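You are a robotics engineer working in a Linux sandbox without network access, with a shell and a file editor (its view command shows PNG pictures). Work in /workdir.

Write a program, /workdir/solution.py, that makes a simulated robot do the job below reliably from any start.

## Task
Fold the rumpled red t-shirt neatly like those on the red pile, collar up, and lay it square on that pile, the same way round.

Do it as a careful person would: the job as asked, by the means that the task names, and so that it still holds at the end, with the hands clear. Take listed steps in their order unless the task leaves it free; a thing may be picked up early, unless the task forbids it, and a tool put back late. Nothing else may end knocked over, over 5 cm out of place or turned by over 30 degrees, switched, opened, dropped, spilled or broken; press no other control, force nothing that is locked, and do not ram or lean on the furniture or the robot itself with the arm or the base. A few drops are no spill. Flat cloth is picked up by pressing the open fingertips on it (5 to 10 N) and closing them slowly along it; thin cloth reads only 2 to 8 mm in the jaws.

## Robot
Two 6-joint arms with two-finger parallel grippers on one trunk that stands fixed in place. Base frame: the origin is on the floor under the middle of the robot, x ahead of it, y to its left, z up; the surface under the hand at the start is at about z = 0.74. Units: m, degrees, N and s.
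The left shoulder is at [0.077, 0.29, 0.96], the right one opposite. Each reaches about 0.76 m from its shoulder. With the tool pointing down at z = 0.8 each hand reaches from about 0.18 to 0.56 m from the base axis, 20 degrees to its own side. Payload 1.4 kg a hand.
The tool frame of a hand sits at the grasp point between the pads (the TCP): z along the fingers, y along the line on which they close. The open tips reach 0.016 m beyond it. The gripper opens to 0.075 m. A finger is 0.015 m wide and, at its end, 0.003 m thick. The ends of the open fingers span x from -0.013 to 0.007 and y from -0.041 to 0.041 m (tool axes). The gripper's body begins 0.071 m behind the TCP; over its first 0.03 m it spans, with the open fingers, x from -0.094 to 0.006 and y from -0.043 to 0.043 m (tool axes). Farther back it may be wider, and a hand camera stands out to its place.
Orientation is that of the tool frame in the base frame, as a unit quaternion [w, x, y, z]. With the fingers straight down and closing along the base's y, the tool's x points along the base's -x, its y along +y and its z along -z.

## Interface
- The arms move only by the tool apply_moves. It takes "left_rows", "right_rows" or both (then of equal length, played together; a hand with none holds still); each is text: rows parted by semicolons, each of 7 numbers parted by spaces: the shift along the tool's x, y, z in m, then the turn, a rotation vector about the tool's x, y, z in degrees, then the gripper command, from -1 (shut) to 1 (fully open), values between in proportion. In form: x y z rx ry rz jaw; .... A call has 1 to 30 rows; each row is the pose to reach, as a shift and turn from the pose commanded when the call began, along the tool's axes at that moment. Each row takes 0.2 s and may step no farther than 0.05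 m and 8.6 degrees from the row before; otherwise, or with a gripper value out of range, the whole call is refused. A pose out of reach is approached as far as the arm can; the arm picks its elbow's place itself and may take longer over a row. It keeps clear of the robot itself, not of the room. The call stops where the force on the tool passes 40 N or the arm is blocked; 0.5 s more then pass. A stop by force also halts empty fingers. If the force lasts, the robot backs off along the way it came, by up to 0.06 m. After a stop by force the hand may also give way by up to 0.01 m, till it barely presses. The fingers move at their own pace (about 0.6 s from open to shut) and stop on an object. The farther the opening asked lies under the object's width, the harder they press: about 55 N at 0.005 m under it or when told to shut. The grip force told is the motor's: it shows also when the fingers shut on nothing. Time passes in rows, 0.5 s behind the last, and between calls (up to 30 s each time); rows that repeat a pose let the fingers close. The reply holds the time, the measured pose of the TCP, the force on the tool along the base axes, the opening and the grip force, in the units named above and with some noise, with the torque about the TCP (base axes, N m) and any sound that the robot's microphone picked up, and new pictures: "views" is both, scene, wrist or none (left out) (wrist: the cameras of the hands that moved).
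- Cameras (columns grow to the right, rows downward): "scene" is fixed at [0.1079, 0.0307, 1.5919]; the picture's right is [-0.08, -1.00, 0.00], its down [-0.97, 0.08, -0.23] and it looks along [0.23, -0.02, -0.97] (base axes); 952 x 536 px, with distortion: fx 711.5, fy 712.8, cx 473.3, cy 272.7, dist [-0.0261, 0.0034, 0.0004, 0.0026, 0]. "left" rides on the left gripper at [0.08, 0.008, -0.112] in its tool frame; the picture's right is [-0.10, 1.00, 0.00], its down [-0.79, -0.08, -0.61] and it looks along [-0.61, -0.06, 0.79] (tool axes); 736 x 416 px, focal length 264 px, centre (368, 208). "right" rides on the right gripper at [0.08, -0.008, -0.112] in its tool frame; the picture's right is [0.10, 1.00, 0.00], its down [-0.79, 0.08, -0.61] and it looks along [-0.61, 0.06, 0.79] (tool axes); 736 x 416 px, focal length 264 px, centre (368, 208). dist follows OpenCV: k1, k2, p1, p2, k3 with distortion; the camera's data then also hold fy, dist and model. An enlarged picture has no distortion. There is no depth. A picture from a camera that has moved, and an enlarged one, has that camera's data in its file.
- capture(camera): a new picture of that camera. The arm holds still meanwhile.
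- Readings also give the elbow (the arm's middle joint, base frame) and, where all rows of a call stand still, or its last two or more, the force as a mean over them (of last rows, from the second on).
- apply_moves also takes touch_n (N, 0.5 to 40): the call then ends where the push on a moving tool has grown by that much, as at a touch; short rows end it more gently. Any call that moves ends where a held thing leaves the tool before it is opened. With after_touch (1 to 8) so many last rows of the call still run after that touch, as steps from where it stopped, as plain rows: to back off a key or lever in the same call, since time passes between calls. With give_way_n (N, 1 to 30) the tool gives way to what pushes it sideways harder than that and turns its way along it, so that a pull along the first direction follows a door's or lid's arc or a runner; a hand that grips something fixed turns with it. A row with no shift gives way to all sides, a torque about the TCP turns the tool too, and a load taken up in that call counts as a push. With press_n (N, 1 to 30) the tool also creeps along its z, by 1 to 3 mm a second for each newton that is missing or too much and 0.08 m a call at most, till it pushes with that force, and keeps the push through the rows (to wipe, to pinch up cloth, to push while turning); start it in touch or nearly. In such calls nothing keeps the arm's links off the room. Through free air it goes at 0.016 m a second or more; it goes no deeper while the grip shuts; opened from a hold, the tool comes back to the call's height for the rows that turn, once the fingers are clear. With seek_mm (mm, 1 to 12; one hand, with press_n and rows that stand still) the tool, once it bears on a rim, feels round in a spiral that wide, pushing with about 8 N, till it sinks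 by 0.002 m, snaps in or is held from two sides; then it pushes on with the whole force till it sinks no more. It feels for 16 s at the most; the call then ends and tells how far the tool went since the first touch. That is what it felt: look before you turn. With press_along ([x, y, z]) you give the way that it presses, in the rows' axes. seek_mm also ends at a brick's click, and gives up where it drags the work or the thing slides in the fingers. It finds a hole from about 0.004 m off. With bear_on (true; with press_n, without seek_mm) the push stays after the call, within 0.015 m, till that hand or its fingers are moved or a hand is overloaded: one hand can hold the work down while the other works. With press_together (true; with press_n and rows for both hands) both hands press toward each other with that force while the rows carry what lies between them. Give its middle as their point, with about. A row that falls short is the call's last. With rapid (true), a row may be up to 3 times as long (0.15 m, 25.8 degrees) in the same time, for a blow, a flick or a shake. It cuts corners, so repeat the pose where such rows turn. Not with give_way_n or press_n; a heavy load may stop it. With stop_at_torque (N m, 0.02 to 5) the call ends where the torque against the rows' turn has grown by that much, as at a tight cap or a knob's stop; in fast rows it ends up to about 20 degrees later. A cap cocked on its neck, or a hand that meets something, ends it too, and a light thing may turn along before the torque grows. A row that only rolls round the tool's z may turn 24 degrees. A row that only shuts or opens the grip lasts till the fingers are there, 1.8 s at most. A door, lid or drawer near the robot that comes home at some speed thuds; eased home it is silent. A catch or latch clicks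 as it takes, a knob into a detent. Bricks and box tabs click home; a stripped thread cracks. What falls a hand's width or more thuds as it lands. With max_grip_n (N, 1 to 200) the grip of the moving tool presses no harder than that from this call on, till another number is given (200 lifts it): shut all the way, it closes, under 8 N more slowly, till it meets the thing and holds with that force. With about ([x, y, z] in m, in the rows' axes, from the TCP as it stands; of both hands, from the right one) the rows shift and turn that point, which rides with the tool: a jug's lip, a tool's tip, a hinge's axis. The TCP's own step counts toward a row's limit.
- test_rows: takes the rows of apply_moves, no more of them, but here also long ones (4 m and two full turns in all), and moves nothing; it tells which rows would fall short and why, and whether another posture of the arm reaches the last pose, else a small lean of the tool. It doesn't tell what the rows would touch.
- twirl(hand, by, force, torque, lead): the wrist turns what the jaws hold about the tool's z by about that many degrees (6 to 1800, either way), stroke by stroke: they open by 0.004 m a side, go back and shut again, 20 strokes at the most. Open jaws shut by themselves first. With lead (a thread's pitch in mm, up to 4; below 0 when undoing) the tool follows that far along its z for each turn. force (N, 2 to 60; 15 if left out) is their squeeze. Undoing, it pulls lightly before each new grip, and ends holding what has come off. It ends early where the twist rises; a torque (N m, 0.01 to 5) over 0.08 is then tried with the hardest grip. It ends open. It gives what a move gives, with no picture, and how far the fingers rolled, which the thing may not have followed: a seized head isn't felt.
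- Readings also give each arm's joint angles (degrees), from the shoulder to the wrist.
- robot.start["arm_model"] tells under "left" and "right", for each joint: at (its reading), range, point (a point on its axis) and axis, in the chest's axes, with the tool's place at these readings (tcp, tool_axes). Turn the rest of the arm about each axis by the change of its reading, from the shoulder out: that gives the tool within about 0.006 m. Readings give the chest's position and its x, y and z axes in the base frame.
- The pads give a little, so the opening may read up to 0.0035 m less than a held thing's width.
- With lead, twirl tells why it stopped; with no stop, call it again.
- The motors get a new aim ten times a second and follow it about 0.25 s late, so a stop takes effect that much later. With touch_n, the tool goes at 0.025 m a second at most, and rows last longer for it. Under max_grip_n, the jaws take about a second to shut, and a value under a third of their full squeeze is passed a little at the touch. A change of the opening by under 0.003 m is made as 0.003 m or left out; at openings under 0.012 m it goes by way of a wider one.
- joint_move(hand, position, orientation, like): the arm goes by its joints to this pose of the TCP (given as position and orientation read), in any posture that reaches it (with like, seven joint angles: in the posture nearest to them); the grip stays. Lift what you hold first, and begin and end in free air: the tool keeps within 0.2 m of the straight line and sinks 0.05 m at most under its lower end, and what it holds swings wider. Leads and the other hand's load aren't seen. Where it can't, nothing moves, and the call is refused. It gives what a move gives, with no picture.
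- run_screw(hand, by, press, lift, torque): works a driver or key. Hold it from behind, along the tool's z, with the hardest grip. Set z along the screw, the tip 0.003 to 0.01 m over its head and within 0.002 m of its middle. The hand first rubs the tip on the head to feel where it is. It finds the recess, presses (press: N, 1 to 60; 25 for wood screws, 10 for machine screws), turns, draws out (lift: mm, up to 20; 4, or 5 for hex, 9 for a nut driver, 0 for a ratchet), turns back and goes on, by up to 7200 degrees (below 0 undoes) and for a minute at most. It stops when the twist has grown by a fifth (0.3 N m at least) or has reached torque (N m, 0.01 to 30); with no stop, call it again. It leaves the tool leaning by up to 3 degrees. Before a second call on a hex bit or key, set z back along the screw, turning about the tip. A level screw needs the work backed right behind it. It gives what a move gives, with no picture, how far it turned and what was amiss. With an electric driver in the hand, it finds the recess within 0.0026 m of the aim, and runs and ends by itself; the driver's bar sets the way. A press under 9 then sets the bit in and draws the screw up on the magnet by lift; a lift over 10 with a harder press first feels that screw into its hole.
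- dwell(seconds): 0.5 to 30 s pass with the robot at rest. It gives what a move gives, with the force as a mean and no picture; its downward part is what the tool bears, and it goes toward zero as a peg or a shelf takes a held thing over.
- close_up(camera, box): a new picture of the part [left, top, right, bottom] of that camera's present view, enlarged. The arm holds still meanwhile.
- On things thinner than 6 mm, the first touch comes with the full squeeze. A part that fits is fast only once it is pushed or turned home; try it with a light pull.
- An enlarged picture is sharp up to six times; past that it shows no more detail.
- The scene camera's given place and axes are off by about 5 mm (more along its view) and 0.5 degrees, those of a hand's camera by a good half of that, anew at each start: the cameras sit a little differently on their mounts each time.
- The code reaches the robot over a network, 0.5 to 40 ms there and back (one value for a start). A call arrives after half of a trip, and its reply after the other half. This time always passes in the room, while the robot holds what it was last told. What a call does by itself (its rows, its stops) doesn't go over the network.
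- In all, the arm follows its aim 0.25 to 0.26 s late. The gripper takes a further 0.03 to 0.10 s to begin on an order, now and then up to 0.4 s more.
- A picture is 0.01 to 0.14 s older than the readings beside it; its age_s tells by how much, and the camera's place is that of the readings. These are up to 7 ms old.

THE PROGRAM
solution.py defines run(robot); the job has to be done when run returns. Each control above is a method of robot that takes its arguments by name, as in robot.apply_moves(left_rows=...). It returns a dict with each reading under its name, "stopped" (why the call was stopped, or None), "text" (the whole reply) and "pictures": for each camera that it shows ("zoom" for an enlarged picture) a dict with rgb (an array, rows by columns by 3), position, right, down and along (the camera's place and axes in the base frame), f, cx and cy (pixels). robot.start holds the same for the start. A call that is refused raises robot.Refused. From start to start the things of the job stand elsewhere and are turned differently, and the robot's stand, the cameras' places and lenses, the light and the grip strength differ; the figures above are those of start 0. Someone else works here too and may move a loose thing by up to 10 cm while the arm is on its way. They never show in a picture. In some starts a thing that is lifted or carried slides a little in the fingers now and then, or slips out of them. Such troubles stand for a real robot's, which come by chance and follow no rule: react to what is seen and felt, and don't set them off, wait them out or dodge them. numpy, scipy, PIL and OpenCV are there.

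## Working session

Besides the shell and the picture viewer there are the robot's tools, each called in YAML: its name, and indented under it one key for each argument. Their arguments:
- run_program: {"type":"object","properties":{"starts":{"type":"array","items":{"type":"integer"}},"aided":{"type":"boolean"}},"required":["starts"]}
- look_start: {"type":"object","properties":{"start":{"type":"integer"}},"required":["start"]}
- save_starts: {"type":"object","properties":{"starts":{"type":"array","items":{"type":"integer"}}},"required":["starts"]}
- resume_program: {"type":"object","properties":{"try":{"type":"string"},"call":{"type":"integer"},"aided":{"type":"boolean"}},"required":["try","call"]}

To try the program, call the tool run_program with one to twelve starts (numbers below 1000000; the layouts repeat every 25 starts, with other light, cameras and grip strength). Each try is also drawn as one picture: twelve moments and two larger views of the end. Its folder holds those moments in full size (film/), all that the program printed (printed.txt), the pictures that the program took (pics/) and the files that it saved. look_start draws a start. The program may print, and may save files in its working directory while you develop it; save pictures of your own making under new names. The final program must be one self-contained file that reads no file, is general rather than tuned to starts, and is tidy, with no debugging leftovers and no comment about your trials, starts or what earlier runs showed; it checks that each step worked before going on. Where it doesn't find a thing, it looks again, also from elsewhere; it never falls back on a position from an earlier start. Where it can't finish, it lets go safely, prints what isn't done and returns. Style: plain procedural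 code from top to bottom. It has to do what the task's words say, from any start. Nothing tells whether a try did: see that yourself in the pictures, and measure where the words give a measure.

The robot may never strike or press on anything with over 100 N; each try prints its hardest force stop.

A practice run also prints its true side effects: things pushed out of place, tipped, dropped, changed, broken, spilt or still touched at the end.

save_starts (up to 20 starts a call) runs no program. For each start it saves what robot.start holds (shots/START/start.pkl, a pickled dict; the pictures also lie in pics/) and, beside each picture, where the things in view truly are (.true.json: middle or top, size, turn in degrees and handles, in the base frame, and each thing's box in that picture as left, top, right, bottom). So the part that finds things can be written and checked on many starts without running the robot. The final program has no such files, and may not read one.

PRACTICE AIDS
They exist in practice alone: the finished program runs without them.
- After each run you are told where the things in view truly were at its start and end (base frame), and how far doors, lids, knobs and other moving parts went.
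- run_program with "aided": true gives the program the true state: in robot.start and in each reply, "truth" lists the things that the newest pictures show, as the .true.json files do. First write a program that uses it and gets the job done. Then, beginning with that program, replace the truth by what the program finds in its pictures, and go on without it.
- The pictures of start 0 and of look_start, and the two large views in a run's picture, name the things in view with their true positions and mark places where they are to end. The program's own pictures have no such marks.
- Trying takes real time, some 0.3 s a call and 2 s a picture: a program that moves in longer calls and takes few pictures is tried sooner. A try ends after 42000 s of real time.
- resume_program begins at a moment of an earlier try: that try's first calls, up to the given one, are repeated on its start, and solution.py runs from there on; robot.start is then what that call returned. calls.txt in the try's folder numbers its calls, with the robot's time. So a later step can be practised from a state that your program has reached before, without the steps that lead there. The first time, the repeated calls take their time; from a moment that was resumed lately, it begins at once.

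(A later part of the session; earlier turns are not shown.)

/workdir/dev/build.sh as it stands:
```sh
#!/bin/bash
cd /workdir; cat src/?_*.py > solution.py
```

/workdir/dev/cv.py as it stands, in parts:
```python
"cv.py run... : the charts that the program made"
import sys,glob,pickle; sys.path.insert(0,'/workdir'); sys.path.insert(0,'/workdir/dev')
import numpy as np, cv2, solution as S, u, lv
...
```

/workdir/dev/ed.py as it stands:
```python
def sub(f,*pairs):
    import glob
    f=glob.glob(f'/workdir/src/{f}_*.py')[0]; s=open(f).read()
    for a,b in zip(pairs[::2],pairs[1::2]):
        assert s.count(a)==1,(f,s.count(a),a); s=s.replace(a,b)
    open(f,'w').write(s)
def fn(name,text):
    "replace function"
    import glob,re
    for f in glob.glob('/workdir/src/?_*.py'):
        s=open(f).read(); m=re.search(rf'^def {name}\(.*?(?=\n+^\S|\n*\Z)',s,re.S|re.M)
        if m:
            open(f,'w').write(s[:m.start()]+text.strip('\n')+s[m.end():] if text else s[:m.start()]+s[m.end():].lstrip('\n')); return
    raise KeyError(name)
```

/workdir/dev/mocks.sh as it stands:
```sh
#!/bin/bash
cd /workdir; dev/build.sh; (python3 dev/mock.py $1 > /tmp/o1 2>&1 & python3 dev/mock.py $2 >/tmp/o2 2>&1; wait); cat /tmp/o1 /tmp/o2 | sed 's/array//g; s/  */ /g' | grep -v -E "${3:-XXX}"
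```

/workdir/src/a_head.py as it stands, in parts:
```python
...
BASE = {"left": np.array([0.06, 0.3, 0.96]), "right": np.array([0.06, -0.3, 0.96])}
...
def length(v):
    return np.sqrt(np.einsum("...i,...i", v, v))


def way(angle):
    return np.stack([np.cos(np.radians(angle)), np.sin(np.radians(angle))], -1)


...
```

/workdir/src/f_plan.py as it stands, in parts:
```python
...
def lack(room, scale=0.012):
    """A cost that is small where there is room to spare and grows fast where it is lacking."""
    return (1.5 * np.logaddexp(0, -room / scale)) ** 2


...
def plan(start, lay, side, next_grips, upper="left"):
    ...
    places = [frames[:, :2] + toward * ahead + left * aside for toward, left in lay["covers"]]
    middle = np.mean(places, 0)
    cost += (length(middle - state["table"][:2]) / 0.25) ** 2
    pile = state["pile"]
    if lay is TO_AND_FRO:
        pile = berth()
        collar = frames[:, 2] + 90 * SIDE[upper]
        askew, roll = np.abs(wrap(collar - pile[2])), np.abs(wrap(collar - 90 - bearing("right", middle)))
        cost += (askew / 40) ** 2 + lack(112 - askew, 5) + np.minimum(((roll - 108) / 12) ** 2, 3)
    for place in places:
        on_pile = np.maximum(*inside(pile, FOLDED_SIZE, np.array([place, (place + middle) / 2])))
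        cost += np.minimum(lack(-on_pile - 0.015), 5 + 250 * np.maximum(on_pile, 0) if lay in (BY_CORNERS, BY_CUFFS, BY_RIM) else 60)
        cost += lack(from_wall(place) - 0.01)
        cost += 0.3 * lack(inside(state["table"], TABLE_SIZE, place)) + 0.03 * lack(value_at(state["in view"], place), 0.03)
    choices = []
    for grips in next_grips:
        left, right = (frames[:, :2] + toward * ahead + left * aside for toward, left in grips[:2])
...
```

```bash
cd /workdir && cat > /tmp/e.py <<'E'
import sys; sys.path.insert(0,'/workdir/dev')
from ed import *
sub('f','np.minimum(lack(115 - roll, 10), 6)','np.minimum(((roll - 108) / 12) ** 2, 3)')
E
python3 /tmp/e.py && dev/mocks.sh 0,2,3,11,6 13,5,12,15,4 'marks|plan|JUDGE|stance|landed|sim|slid|Done' | dev/f 190;for n in 0 2 3 11 6 13 5 12 15 4; do echo -n "$n "; grep -h insets /tmp/dry_start$n/log.txt | dev/f 100; done; grep -h -E "plan|SIDES" /tmp/dry_start13/log.txt | dev/f 150
```

```text
== start 0 pile [.333 -.297 1] heap [.372 .009 .] off [.01 .008 .]
[10|102.3] ONTO PILE [.401 -.036 11.551] [.329 -.297 1.586]
== start 2 pile [.383 -.247 1] heap [.359 .036 -15.06] off [-.003 .006 .]
[20|97.3] ONTO PILE [.452 .035 26.609] [.385 -.242 1.285]
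== start 3 pile [.483 -.497 1] heap [.511 -.226 -41.652] off [-.016 -.002 .]
[30|116.8] ONTO PILE [.501 .058 10.94] [.481 -.256 1.137]
== start 11 pile [.433 -.347 1] heap [.395 -.041 -33.551] off [.005 -. .]
[40|99.5] ONTO PILE [.46 .021 10.85] [.431 -.344 1.768]
== start 6 pile [.333 -.297 1] heap [.376 -.019 -38.048] off [.005 .012 .]
[50|100.6] ONTO PILE [.406 -.039 11.605] [.333 -.297 1.342]
== start 13 pile [.333 -.197 1] heap [.331 .148 -19.977] off [.015 . .]
[7|93.1] !! arms .0
[9|104.0] ONTO PILE [.396 .037 4.062] [.329 -.196 1.551]
== start 5 pile [.433 -.397 1] heap [.491 -.148 -9.879] off [-.004 -.006 .]
[19|107.4] ONTO PILE [.459 .021 10.912] [.433 -.313 1.538]
== start 12 pile [.433 -.197 1] heap [.411 .108 -46.397] off [-.005 -.011 .]
[29|100.2] ONTO PILE [.469 .072 26.496] [.436 -.196 .979]
[30|104.6] !! tight right [.482 .028 .742 -63.504 -12.666 27.207 .075] -.003
[30|105.9] !! tight right [.481 .03 .741 -63.504 -12.666 27.207 .] -.002
== start 15 pile [.383 -.347 1] heap [.371 -.077 -10.778] off [-.012 .008 .]
[39|95.8] ONTO PILE [.429 -.018 10.932] [.386 -.346 1.159]
== start 4 pile [.433 -.447 1] heap [.395 -.185 -13.991] off [-.005 .001 .]
[49|108.5] ONTO PILE [.458 .019 10.956] [.429 -.307 .811]
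0 [9|96.7] insets [-57 -64 -65 -72 -75]
2 [19|93.3] insets [-58 -67 -77 -87 -97]
3 [29|100.7] insets [-56 -66 -76 -85 -95]
11 [39|95.3] insets [-55 -65 -75 -83 -93]
6 [49|95.0] insets [-57 -64 -66 -74 -79]
13 [9|99.6] insets [-58 -58 -57 -52 -47]
5 [19|93.1] insets [-56 -66 -76 -86 -95]
12 [29|94.2] insets [-55 -56 -62 -72 -77]
15 [38|91.6] insets [-56 -65 -75 -85 -94]
4 [48|92.8] insets [-56 -66 -76 -86 -95]
[2|19.2] plan [.239 .082 22.057] -> [.225 .12 .] side 1 cost .7
[3|31.9] plan [.368 .191 60.913] -> [.555 .24 .] side -1 cost 1.2
[4|53.8] plan [.265 .227 -.427] -> [.21 .1 .] side 1 cost 6.5
[6|74.8] plan [.39 .006 -89.729] -> [.51 .06 -22.5] side -1 cost 7.2
[6|74.8] SIDES [.421 .087 -.625] {'left': ([.57  .007]) 'right': ([.209 .005])} 1.0091094628608814 7.151450741442442
[6|74.8] plan [.39 .006 90.271] -> [.405 -.02 90] side 1 cost 4.7
[6|74.8] SIDES [.421 .087 -.625] {'right': ([.57  .007]) 'left': ([.209 .005])} 1.005483098380277 4.655133117760059
```

```bash
cd /workdir && cat > /tmp/e.py <<'E'
import sys; sys.path.insert(0,'/workdir/dev')
from ed import *
sub('f','''np.minimum(((roll - 108) / 12) ** 2, 3)
''','''np.minimum(((roll - 108) / 12) ** 2, 3)
        cost += lack(0.56 - length(middle + 0.12 * way(collar - 90) - BASE["right"][:2]))
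''')
E
python3 /tmp/e.py && dev/mocks.sh 22,3,12 13,9,0 'marks|plan|JUDGE|stance|landed|sim|slid|Done' | dev/f 190;for n in 22 3 12 13 9 0; do echo -n "$n "; grep -h insets /tmp/dry_start$n/log.txt | dev/f 100; done; grep -h -E "plan|SIDES" /tmp/dry_start13/log.txt /tmp/dry_start22/log.txt /tmp/dry_start9/log.txt| dev/f 150; dev/build.sh
```

```text
== start 22 pile [.587 .026 46] heap [.375 .265 21.552] off [.008 .01 .]
Not done: the shirt is on the pile but does not lie neatly.
[8|108.1] ONTO PILE [.403 .264 -48.354] [.586 .024 45.688]
== start 3 pile [.483 -.497 1] heap [.511 -.226 -41.652] off [-.016 -.002 .]
[17|116.8] ONTO PILE [.501 .058 10.94] [.481 -.256 1.137]
== start 12 pile [.433 -.197 1] heap [.411 .108 -46.397] off [-.005 -.011 .]
[27|100.2] ONTO PILE [.469 .072 26.496] [.436 -.196 .979]
[27|104.6] !! tight right [.482 .028 .742 -63.504 -12.666 27.207 .075] -.003
[27|105.9] !! tight right [.481 .03 .741 -63.504 -12.666 27.207 .] -.002
== start 13 pile [.333 -.197 1] heap [.331 .148 -19.977] off [.015 . .]
[6|93.1] !! arms .0
[9|104.0] ONTO PILE [.396 .037 4.062] [.329 -.196 1.551]
== start 9 pile [.658 .026 46] heap [.493 .259 14.491] off [.003 .002 .]
[17|109.8] ONTO PILE [.394 .257 -55.949] [.657 .025 46.353]
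== start 0 pile [.333 -.297 1] heap [.372 .009 .] off [.01 .008 .]
[26|102.3] ONTO PILE [.401 -.036 11.551] [.329 -.297 1.586]
22 [7|102.1] insets [-38 -51 -52 -61 -52]
3 [17|100.7] insets [-56 -66 -76 -85 -95]
12 [27|94.2] insets [-55 -56 -62 -72 -77]
13 [8|99.6] insets [-58 -58 -57 -52 -47]
9 [16|103.2] insets [-46 -54 -61 -66 -72]
0 [26|96.7] insets [-57 -64 -65 -72 -75]
[2|19.2] plan [.239 .082 22.057] -> [.225 .12 .] side 1 cost .7
[3|31.9] plan [.368 .191 60.913] -> [.555 .24 .] side -1 cost 1.2
[4|53.8] plan [.265 .227 -.427] -> [.21 .1 .] side 1 cost 6.5
[5|74.8] plan [.39 .006 -89.729] -> [.435 -.02 -75] side -1 cost 14.2
[5|74.8] SIDES [.421 .087 -.625] {'left': ([.57  .007]) 'right': ([.209 .005])} 1.0091094628608814 14.23667670114539
[5|74.8] plan [.39 .006 90.271] -> [.405 -.02 90] side 1 cost 4.7
[5|74.8] SIDES [.421 .087 -.625] {'right': ([.57  .007]) 'left': ([.209 .005])} 1.005483098380277 4.6551331178454305
[2|19.0] plan [.304 .105 36.539] -> [.24 .26 -15] side 1 cost 9.8
[3|32.9] plan [.385 .289 40.322] -> [.525 .28 .] side -1 cost 26.3
[4|54.8] plan [.234 .265 .091] -> [.24 .36 -22.5] side 1 cost 46.4
[5|79.3] plan [.369 .208 67.827] -> [.36 .22 37.5] side 1 cost 36.6
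[5|79.3] SIDES [.433 .269 -23.567] {'right': ([.531 .142]) 'left': ([.206 .274])} 7.056768249884094 36.63657915307868
[11|19.4] plan [.407 .115 29.667] -> [.315 .32 -37.5] side 1 cost 5.5
[12|34.5] plan [.474 .291 22.767] -> [.54 .32 .] side -1 cost 2.0
[13|56.4] plan [.253 .313 -.44] -> [.255 .34 -22.5] side 1 cost 12.7
[14|81.0] plan [.389 .186 67.662] -> [.345 .22 30] side 1 cost 26.7
[14|81.0] SIDES [.449 .249 -23.377] {'right': ([.557 .117]) 'left': ([.222 .254])} 4.327880133616967 26.67579347144455
```

run_program:
  starts: [1309,1322,1312,1306,1702,1715]

```text
start 1309: the program crashed; ended at 38 s after 25 calls; force stops 0; side effects: none; picture: runs/047_start1309/film.png
truly, at the start (base frame, m): red t-shirt middle [0.493, 0.259, 0.762], its own corners (two of the hem, then the upper outer ends) [[0.466, 0.211, 0.743], [0.493, 0.266, 0.742], [0.556, 0.229, 0.741], [0.39, 0.326, 0.742]], the middle of its top edge [0.51, 0.315, 0.742], 22% lying open; folded red t-shirt middle [0.658, 0.026, 0.771], turned -44.0 degrees
truly, at the end (base frame, m): red t-shirt middle [0.389, 0.261, 0.744], its own corners (two of the hem, then the upper outer ends) [[0.211, 0.222, 0.742], [0.279, 0.088, 0.674], [0.577, 0.104, 0.745], [0.412, 0.511, 0.741]], the middle of its top edge [0.563, 0.353, 0.742], 82% lying open
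Traceback (most recent call last):
  File "solution.py", line 1339, in run
    undone = fold_and_stack()
  File "solution.py", line 1301, in fold_and_stack
    shirt = look() or look()
            ~~~~^^
  File "solution.py", line 709, in look
    keep("look", chart=chart, mask=found[0] if found else None)  # dbg
    ~~~~^^^^^^^^^^^^^^^^^^^^^^^^^^^^^^^^^^^^^^^^^^^^^^^^^^^^^^^
  File "solution.py", line 71, in keep
    def keep(name, **k): state["kept"] = state.get("kept", 0) + 1; pickle.dump(dict(k, state={a: b for a, b in state.items() if a not in ("robot", "last")}), open(f"k{state['kept']:02d}_{name}.pkl", "wb"))  # dbg
                                                                   ~~~~~~~~~~~^^^^^^^^^^^^^^^^^^^^^^^^^^^^^^^^^^^^^^^^^^^^^^^^^^^^^^^^^^^^^^^^^^^^^^^^^^^^^^^^^^^^^^^^^^^^^^^^^^^^^^^^^^^^^^^^^^^^^^^^^^^^^^^
_pickle.PicklingError: Can't pickle <function open_heap at 0x7f9edfc4c540>: import of module '<run_path>' failed

start 1322: the program crashed; ended at 38 s after 27 calls; force stops 0; side effects: none; picture: runs/047_start1322/film.png
truly, at the start (base frame, m): red t-shirt middle [0.375, 0.265, 0.762], its own corners (two of the hem, then the upper outer ends) [[0.354, 0.214, 0.743], [0.374, 0.272, 0.742], [0.441, 0.243, 0.741], [0.264, 0.319, 0.741]], the middle of its top edge [0.384, 0.322, 0.742], 22% lying open; folded red t-shirt middle [0.587, 0.026, 0.771], turned -44.0 degrees; folded red t-shirt middle [0.6, 0.028, 0.75], turned -46.0 degrees
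truly, at the end (base frame, m): red t-shirt middle [0.402, 0.217, 0.748], its own corners (two of the hem, then the upper outer ends) [[0.329, 0.078, 0.743], [0.332, 0.057, 0.741], [0.614, 0.155, 0.752], [0.26, 0.43, 0.742]], the middle of its top edge [0.511, 0.37, 0.743], 75% lying open
Traceback (most recent call last):
  File "solution.py", line 1339, in run
    undone = fold_and_stack()
  File "solution.py", line 1301, in fold_and_stack
    shirt = look() or look()
            ~~~~^^
  File "solution.py", line 709, in look
    keep("look", chart=chart, mask=found[0] if found else None)  # dbg
    ~~~~^^^^^^^^^^^^^^^^^^^^^^^^^^^^^^^^^^^^^^^^^^^^^^^^^^^^^^^
  File "solution.py", line 71, in keep
    def keep(name, **k): state["kept"] = state.get("kept", 0) + 1; pickle.dump(dict(k, state={a: b for a, b in state.items() if a not in ("robot", "last")}), open(f"k{state['kept']:02d}_{name}.pkl", "wb"))  # dbg
                                                                   ~~~~~~~~~~~^^^^^^^^^^^^^^^^^^^^^^^^^^^^^^^^^^^^^^^^^^^^^^^^^^^^^^^^^^^^^^^^^^^^^^^^^^^^^^^^^^^^^^^^^^^^^^^^^^^^^^^^^^^^^^^^^^^^^^^^^^^^^^^
_pickle.PicklingError: Can't pickle <function open_heap at 0x7f2925938540>: import of module '<run_path>' failed

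start 1312: the program crashed; ended at 38 s after 25 calls; force stops 0; side effects: none; picture: runs/047_start1312/film.png
truly, at the start (base frame, m): red t-shirt middle [0.411, 0.108, 0.762], its own corners (two of the hem, then the upper outer ends) [[0.356, 0.108, 0.743], [0.417, 0.112, 0.742], [0.415, 0.038, 0.741], [0.419, 0.231, 0.742]], the middle of its top edge [0.468, 0.121, 0.742], 22% lying open; folded red t-shirt middle [0.433, -0.197, 0.771], turned -89.0 degrees; folded red t-shirt middle [0.444, -0.204, 0.75], turned -91.0 degrees
truly, at the end (base frame, m): red t-shirt middle [0.439, 0.095, 0.746], its own corners (two of the hem, then the upper outer ends) [[0.274, 0.034, 0.741], [0.32, -0.089, 0.742], [0.628, -0.043, 0.741], [0.435, 0.351, 0.742]], the middle of its top edge [0.609, 0.205, 0.742], 82% lying open; flat card box right front ear middle [0.291, -0.62, 0.741], turned to -0.0 degrees (shut 90.0, open 0.0); flat card box right side middle [0.291, -0.72, 0.741], turned to -0.0 degrees (shut 90.0, open 0.0); bolt pack middle [0.33, -0.447, 0.748], turned -83.0 degrees; flat card box wall top middle [0.41, -0.588, 0.741], turned to -0.0 degrees (shut 90.0, open 0.0); flat card box inner wall middle [0.41, -0.557, 0.741], turned to -0.0 degrees (shut 90.0, open 0.0); flat card box front wall middle [0.41, -0.619, 0.741], turned to -0.0 degrees (shut 90.0, open 0.0); fuse pack middle [0.405, -0.447, 0.748], turned -95.0 degrees; flat card box middle [0.41, -0.72, 0.741], turned -180.0 degrees; flat card box back wall middle [0.41, -0.822, 0.741], turned to -0.0 degrees (shut 90.0, open 0.0); balancer pack middle [0.485, -0.447, 0.749], turned -86.0 degrees
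truly, parts that move: flat card box wall top turns from 90 (shut) to 0 (open) degrees: -0 at the start, -0 to -0 on the way, -0 at the end; flat card box inner wall turns from 90 (shut) to 0 (open) degrees: -0 at the start, -0 to -0 on the way, -0 at the end; flat card box front wall turns from 90 (shut) to 0 (open) degrees: -0 at the start, -0 to -0 on the way, -0 at the end; flat card box right front ear turns from 90 (shut) to 0 (open) degrees: -0 at the start, -0 to -0 on the way, -0 at the end; flat card box right side turns from 90 (shut) to 0 (open) degrees: -0 at the start, -0 to -0 on the way, -0 at the end; flat card box back wall turns from 90 (shut) to 0 (open) degrees: -0 at the start, -0 to -0 on the way, -0 at the end
Traceback (most recent call last):
  File "solution.py", line 1339, in run
    undone = fold_and_stack()
  File "solution.py", line 1301, in fold_and_stack
    shirt = look() or look()
            ~~~~^^
  File "solution.py", line 709, in look
    keep("look", chart=chart, mask=found[0] if found else None)  # dbg
    ~~~~^^^^^^^^^^^^^^^^^^^^^^^^^^^^^^^^^^^^^^^^^^^^^^^^^^^^^^^
  File "solution.py", line 71, in keep
    def keep(name, **k): state["kept"] = state.get("kept", 0) + 1; pickle.dump(dict(k, state={a: b for a, b in state.items() if a not in ("robot", "last")}), open(f"k{state['kept']:02d}_{name}.pkl", "wb"))  # dbg
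                                                                   ~~~~~~~~~~~^^^^^^^^^^^^^^^^^^^^^^^^^^^^^^^^^^^^^^^^^^^^^^^^^^^^^^^^^^^^^^^^^^^^^^^^^^^^^^^^^^^^^^^^^^^^^^^^^^^^^^^^^^^^^^^^^^^^^^^^^^^^^^^
_pickle.PicklingError: Can't pickle <function open_heap at 0x7faa99450540>: import of module '<run_path>' failed

start 1306: the program crashed; ended at 34 s after 26 calls; force stops 0; side effects: none; picture: runs/047_start1306/film.png
truly, at the start (base frame, m): red t-shirt middle [0.376, -0.019, 0.762], its own corners (two of the hem, then the upper outer ends) [[0.321, -0.027, 0.743], [0.381, -0.015, 0.742], [0.39, -0.088, 0.741], [0.366, 0.103, 0.742]], the middle of its top edge [0.43, 0.001, 0.742], 22% lying open; folded red t-shirt middle [0.333, -0.297, 0.771], turned -89.0 degrees; folded red t-shirt middle [0.344, -0.304, 0.75], turned -91.0 degrees
truly, at the end (base frame, m): red t-shirt middle [0.351, 0.019, 0.747], its own corners (two of the hem, then the upper outer ends) [[0.255, -0.107, 0.741], [0.373, -0.209, 0.747], [0.587, -0.002, 0.741], [0.21, 0.234, 0.744]], the middle of its top edge [0.429, 0.193, 0.742], 76% lying open; bolt pack middle [0.23, -0.547, 0.748], turned -83.0 degrees; flat card box right front ear middle [0.191, -0.72, 0.741], turned to -0.0 degrees (shut 90.0, open 0.0); fuse pack middle [0.305, -0.547, 0.748], turned -95.0 degrees; flat card box inner wall middle [0.31, -0.657, 0.741], turned to -0.0 degrees (shut 90.0, open 0.0); flat card box wall top middle [0.31, -0.688, 0.741], turned to -0.0 degrees (shut 90.0, open 0.0); flat card box front wall middle [0.31, -0.719, 0.741], turned to -0.0 degrees (shut 90.0, open 0.0); balancer pack middle [0.385, -0.547, 0.749], turned -86.0 degrees; flat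 card box right side middle [0.191, -0.82, 0.741], turned to -0.0 degrees (shut 90.0, open 0.0); flat card box middle [0.31, -0.82, 0.741], turned -180.0 degrees; folded red t-shirt middle [0.333, -0.297, 0.771], turned -89.0 degrees; flat card box left front ear middle [0.429, -0.72, 0.741], turned to -0.0 degrees (shut 90.0, open 0.0); folded red t-shirt middle [0.344, -0.304, 0.75], turned -91.0 degrees; flat card box right back ear middle [0.191, -0.92, 0.741], turned to 0.0 degrees (shut 90.0, open 0.0); flat card box left side middle [0.429, -0.82, 0.741], turned to -0.0 degrees (shut 90.0, open 0.0)
truly, parts that move: flat card box inner wall turns from 90 (shut) to 0 (open) degrees: -0 at the start, -0 to -0 on the way, -0 at the end; flat card box left front ear turns from 90 (shut) to 0 (open) degrees: -0 at the start, -0 to -0 on the way, -0 at the end; flat card box wall top turns from 90 (shut) to 0 (open) degrees: -0 at the start, -0 to -0 on the way, -0 at the end; flat card box front wall turns from 90 (shut) to 0 (open) degrees: -0 at the start, -0 to -0 on the way, -0 at the end; flat card box left side turns from 90 (shut) to 0 (open) degrees: -0 at the start, -0 to -0 on the way, -0 at the end; flat card box right front ear turns from 90 (shut) to 0 (open) degrees: -0 at the start, -0 to -0 on the way, -0 at the end; flat card box right side turns from 90 (shut) to 0 (open) degrees: -0 at the start, -0 to -0 on the way, -0 at the end; flat card box right back ear turns from 90 (shut) to 0 (open) degrees: 0 at the start, 0 to 0 on the way, 0 at the end
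Traceback (most recent call last):
  File "solution.py", line 1339, in run
    undone = fold_and_stack()
  File "solution.py", line 1301, in fold_and_stack
    shirt = look() or look()
            ~~~~^^
  File "solution.py", line 709, in look
    keep("look", chart=chart, mask=found[0] if found else None)  # dbg
    ~~~~^^^^^^^^^^^^^^^^^^^^^^^^^^^^^^^^^^^^^^^^^^^^^^^^^^^^^^^
  File "solution.py", line 71, in keep
    def keep(name, **k): state["kept"] = state.get("kept", 0) + 1; pickle.dump(dict(k, state={a: b for a, b in state.items() if a not in ("robot", "last")}), open(f"k{state['kept']:02d}_{name}.pkl", "wb"))  # dbg
                                                                   ~~~~~~~~~~~^^^^^^^^^^^^^^^^^^^^^^^^^^^^^^^^^^^^^^^^^^^^^^^^^^^^^^^^^^^^^^^^^^^^^^^^^^^^^^^^^^^^^^^^^^^^^^^^^^^^^^^^^^^^^^^^^^^^^^^^^^^^^^^
_pickle.PicklingError: Can't pickle <function open_heap at 0x7f84e637c540>: import of module '<run_path>' failed

start 1702: the program crashed; ended at 35 s after 25 calls; force stops 0; side effects: none; picture: runs/047_start1702/film.png
truly, at the start (base frame, m): red t-shirt middle [0.359, 0.036, 0.762], its own corners (two of the hem, then the upper outer ends) [[0.311, 0.007, 0.743], [0.362, 0.042, 0.742], [0.399, -0.022, 0.741], [0.302, 0.145, 0.742]], the middle of its top edge [0.4, 0.076, 0.742], 22% lying open; folded red t-shirt middle [0.383, -0.247, 0.771], turned -89.0 degrees; folded red t-shirt middle [0.394, -0.254, 0.75], turned -91.0 degrees
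truly, at the end (base frame, m): red t-shirt middle [0.386, 0.081, 0.747], its own corners (two of the hem, then the upper outer ends) [[0.263, -0.026, 0.742], [0.388, -0.153, 0.742], [0.608, 0.024, 0.741], [0.291, 0.318, 0.743]], the middle of its top edge [0.482, 0.24, 0.742], 78% lying open; flat card box right front ear middle [0.241, -0.67, 0.741], turned to -0.0 degrees (shut 90.0, open 0.0); bolt pack middle [0.28, -0.497, 0.748], turned -83.0 degrees; fuse pack middle [0.355, -0.497, 0.748], turned -95.0 degrees; flat card box inner wall middle [0.36, -0.607, 0.741], turned to -0.0 degrees (shut 90.0, open 0.0); flat card box right side middle [0.241, -0.77, 0.741], turned to -0.0 degrees (shut 90.0, open 0.0); flat card box wall top middle [0.36, -0.638, 0.741], turned to -0.0 degrees (shut 90.0, open 0.0); flat card box front wall middle [0.36, -0.669, 0.741], turned to -0.0 degrees (shut 90.0, open 0.0); flat card box middle [0.36, -0.77, 0.741], turned -180.0 degrees; balancer pack middle [0.435, -0.497, 0.749], turned -86.0 degrees; flat card box right back ear middle [0.241, -0.87, 0.741], turned to 0.0 degrees (shut 90.0, open 0.0); flat card box back wall middle [0.36, -0.872, 0.741], turned to -0.0 degrees (shut 90.0, open 0.0)
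truly, parts that move: flat card box inner wall turns from 90 (shut) to 0 (open) degrees: -0 at the start, -0 to -0 on the way, -0 at the end; flat card box right front ear turns from 90 (shut) to 0 (open) degrees: -0 at the start, -0 to -0 on the way, -0 at the end; flat card box right side turns from 90 (shut) to 0 (open) degrees: -0 at the start, -0 to -0 on the way, -0 at the end; flat card box wall top turns from 90 (shut) to 0 (open) degrees: -0 at the start, -0 to -0 on the way, -0 at the end; flat card box front wall turns from 90 (shut) to 0 (open) degrees: -0 at the start, -0 to -0 on the way, -0 at the end; flat card box right back ear turns from 90 (shut) to 0 (open) degrees: 0 at the start, 0 to 0 on the way, 0 at the end; flat card box back wall turns from 90 (shut) to 0 (open) degrees: -0 at the start, -0 to -0 on the way, -0 at the end
Traceback (most recent call last):
  File "solution.py", line 1339, in run
    undone = fold_and_stack()
  File "solution.py", line 1301, in fold_and_stack
    shirt = look() or look()
            ~~~~^^
  File "solution.py", line 709, in look
    keep("look", chart=chart, mask=found[0] if found else None)  # dbg
    ~~~~^^^^^^^^^^^^^^^^^^^^^^^^^^^^^^^^^^^^^^^^^^^^^^^^^^^^^^^
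  File "solution.py", line 71, in keep
    def keep(name, **k): state["kept"] = state.get("kept", 0) + 1; pickle.dump(dict(k, state={a: b for a, b in state.items() if a not in ("robot", "last")}), open(f"k{state['kept']:02d}_{name}.pkl", "wb"))  # dbg
                                                                   ~~~~~~~~~~~^^^^^^^^^^^^^^^^^^^^^^^^^^^^^^^^^^^^^^^^^^^^^^^^^^^^^^^^^^^^^^^^^^^^^^^^^^^^^^^^^^^^^^^^^^^^^^^^^^^^^^^^^^^^^^^^^^^^^^^^^^^^^^^
_pickle.PicklingError: Can't pickle <function open_heap at 0x7f1d85050540>: import of module '<run_path>' failed

start 1715: the program crashed; ended at 36 s after 26 calls; force stops 0; side effects: none; picture: runs/047_start1715/film.png
truly, at the start (base frame, m): red t-shirt middle [0.371, -0.077, 0.762], its own corners (two of the hem, then the upper outer ends) [[0.325, -0.109, 0.743], [0.374, -0.07, 0.742], [0.415, -0.131, 0.741], [0.306, 0.028, 0.741]], the middle of its top edge [0.409, -0.033, 0.742], 22% lying open; folded red t-shirt middle [0.383, -0.347, 0.771], turned -89.0 degrees; folded red t-shirt middle [0.394, -0.354, 0.75], turned -91.0 degrees
truly, at the end (base frame, m): red t-shirt middle [0.395, -0.02, 0.747], its own corners (two of the hem, then the upper outer ends) [[0.293, -0.15, 0.742], [0.353, -0.202, 0.741], [0.619, -0.061, 0.741], [0.288, 0.206, 0.741]], the middle of its top edge [0.476, 0.143, 0.742], 78% lying open; bolt pack middle [0.28, -0.597, 0.748], turned -83.0 degrees; fuse pack middle [0.355, -0.597, 0.748], turned -95.0 degrees; flat card box right front ear middle [0.241, -0.77, 0.741], turned to -0.0 degrees (shut 90.0, open 0.0); flat card box inner wall middle [0.36, -0.707, 0.741], turned to -0.0 degrees (shut 90.0, open 0.0); flat card box wall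 top middle [0.36, -0.738, 0.741], turned to -0.0 degrees (shut 90.0, open 0.0); balancer pack middle [0.435, -0.597, 0.749], turned -86.0 degrees; flat card box front wall middle [0.36, -0.769, 0.741], turned to -0.0 degrees (shut 90.0, open 0.0); flat card box right side middle [0.241, -0.87, 0.741], turned to -0.0 degrees (shut 90.0, open 0.0); folded red t-shirt middle [0.383, -0.347, 0.771], turned -89.0 degrees; folded red t-shirt middle [0.394, -0.354, 0.75], turned -91.0 degrees; flat card box middle [0.36, -0.87, 0.741], turned -180.0 degrees
truly, parts that move: flat card box inner wall turns from 90 (shut) to 0 (open) degrees: -0 at the start, -0 to -0 on the way, -0 at the end; flat card box right front ear turns from 90 (shut) to 0 (open) degrees: -0 at the start, -0 to -0 on the way, -0 at the end; flat card box wall top turns from 90 (shut) to 0 (open) degrees: -0 at the start, -0 to -0 on the way, -0 at the end; flat card box front wall turns from 90 (shut) to 0 (open) degrees: -0 at the start, -0 to -0 on the way, -0 at the end; flat card box right side turns from 90 (shut) to 0 (open) degrees: -0 at the start, -0 to -0 on the way, -0 at the end
Traceback (most recent call last):
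  File "solution.py", line 1339, in run
    undone = fold_and_stack()
  File "solution.py", line 1301, in fold_and_stack
    shirt = look() or look()
            ~~~~^^
  File "solution.py", line 709, in look
    keep("look", chart=chart, mask=found[0] if found else None)  # dbg
    ~~~~^^^^^^^^^^^^^^^^^^^^^^^^^^^^^^^^^^^^^^^^^^^^^^^^^^^^^^^
  File "solution.py", line 71, in keep
    def keep(name, **k): state["kept"] = state.get("kept", 0) + 1; pickle.dump(dict(k, state={a: b for a, b in state.items() if a not in ("robot", "last")}), open(f"k{state['kept']:02d}_{name}.pkl", "wb"))  # dbg
                                                                   ~~~~~~~~~~~^^^^^^^^^^^^^^^^^^^^^^^^^^^^^^^^^^^^^^^^^^^^^^^^^^^^^^^^^^^^^^^^^^^^^^^^^^^^^^^^^^^^^^^^^^^^^^^^^^^^^^^^^^^^^^^^^^^^^^^^^^^^^^^
_pickle.PicklingError: Can't pickle <function open_heap at 0x7ff21b64c540>: import of module '<run_path>' failed
```

```bash
cd /workdir && grep -n "robot\", \"last\"" src/*.py && wc -l src/*.py && cat dev/build.sh
```

```text
src/a_head.py:71:def keep(name, **k): state["kept"] = state.get("kept", 0) + 1; pickle.dump(dict(k, state={a: b for a, b in state.items() if a not in ("robot", "last")}), open(f"k{state['kept']:02d}_{name}.pkl", "wb"))  # dbg
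  114 src/a_head.py
  125 src/b_arm.py
  156 src/c_move.py
  163 src/d_see.py
  183 src/e_find.py
  222 src/f_plan.py
  384 src/g_steps.py
 1347 total
#!/bin/bash
cd /workdir; cat src/?_*.py > solution.py
```

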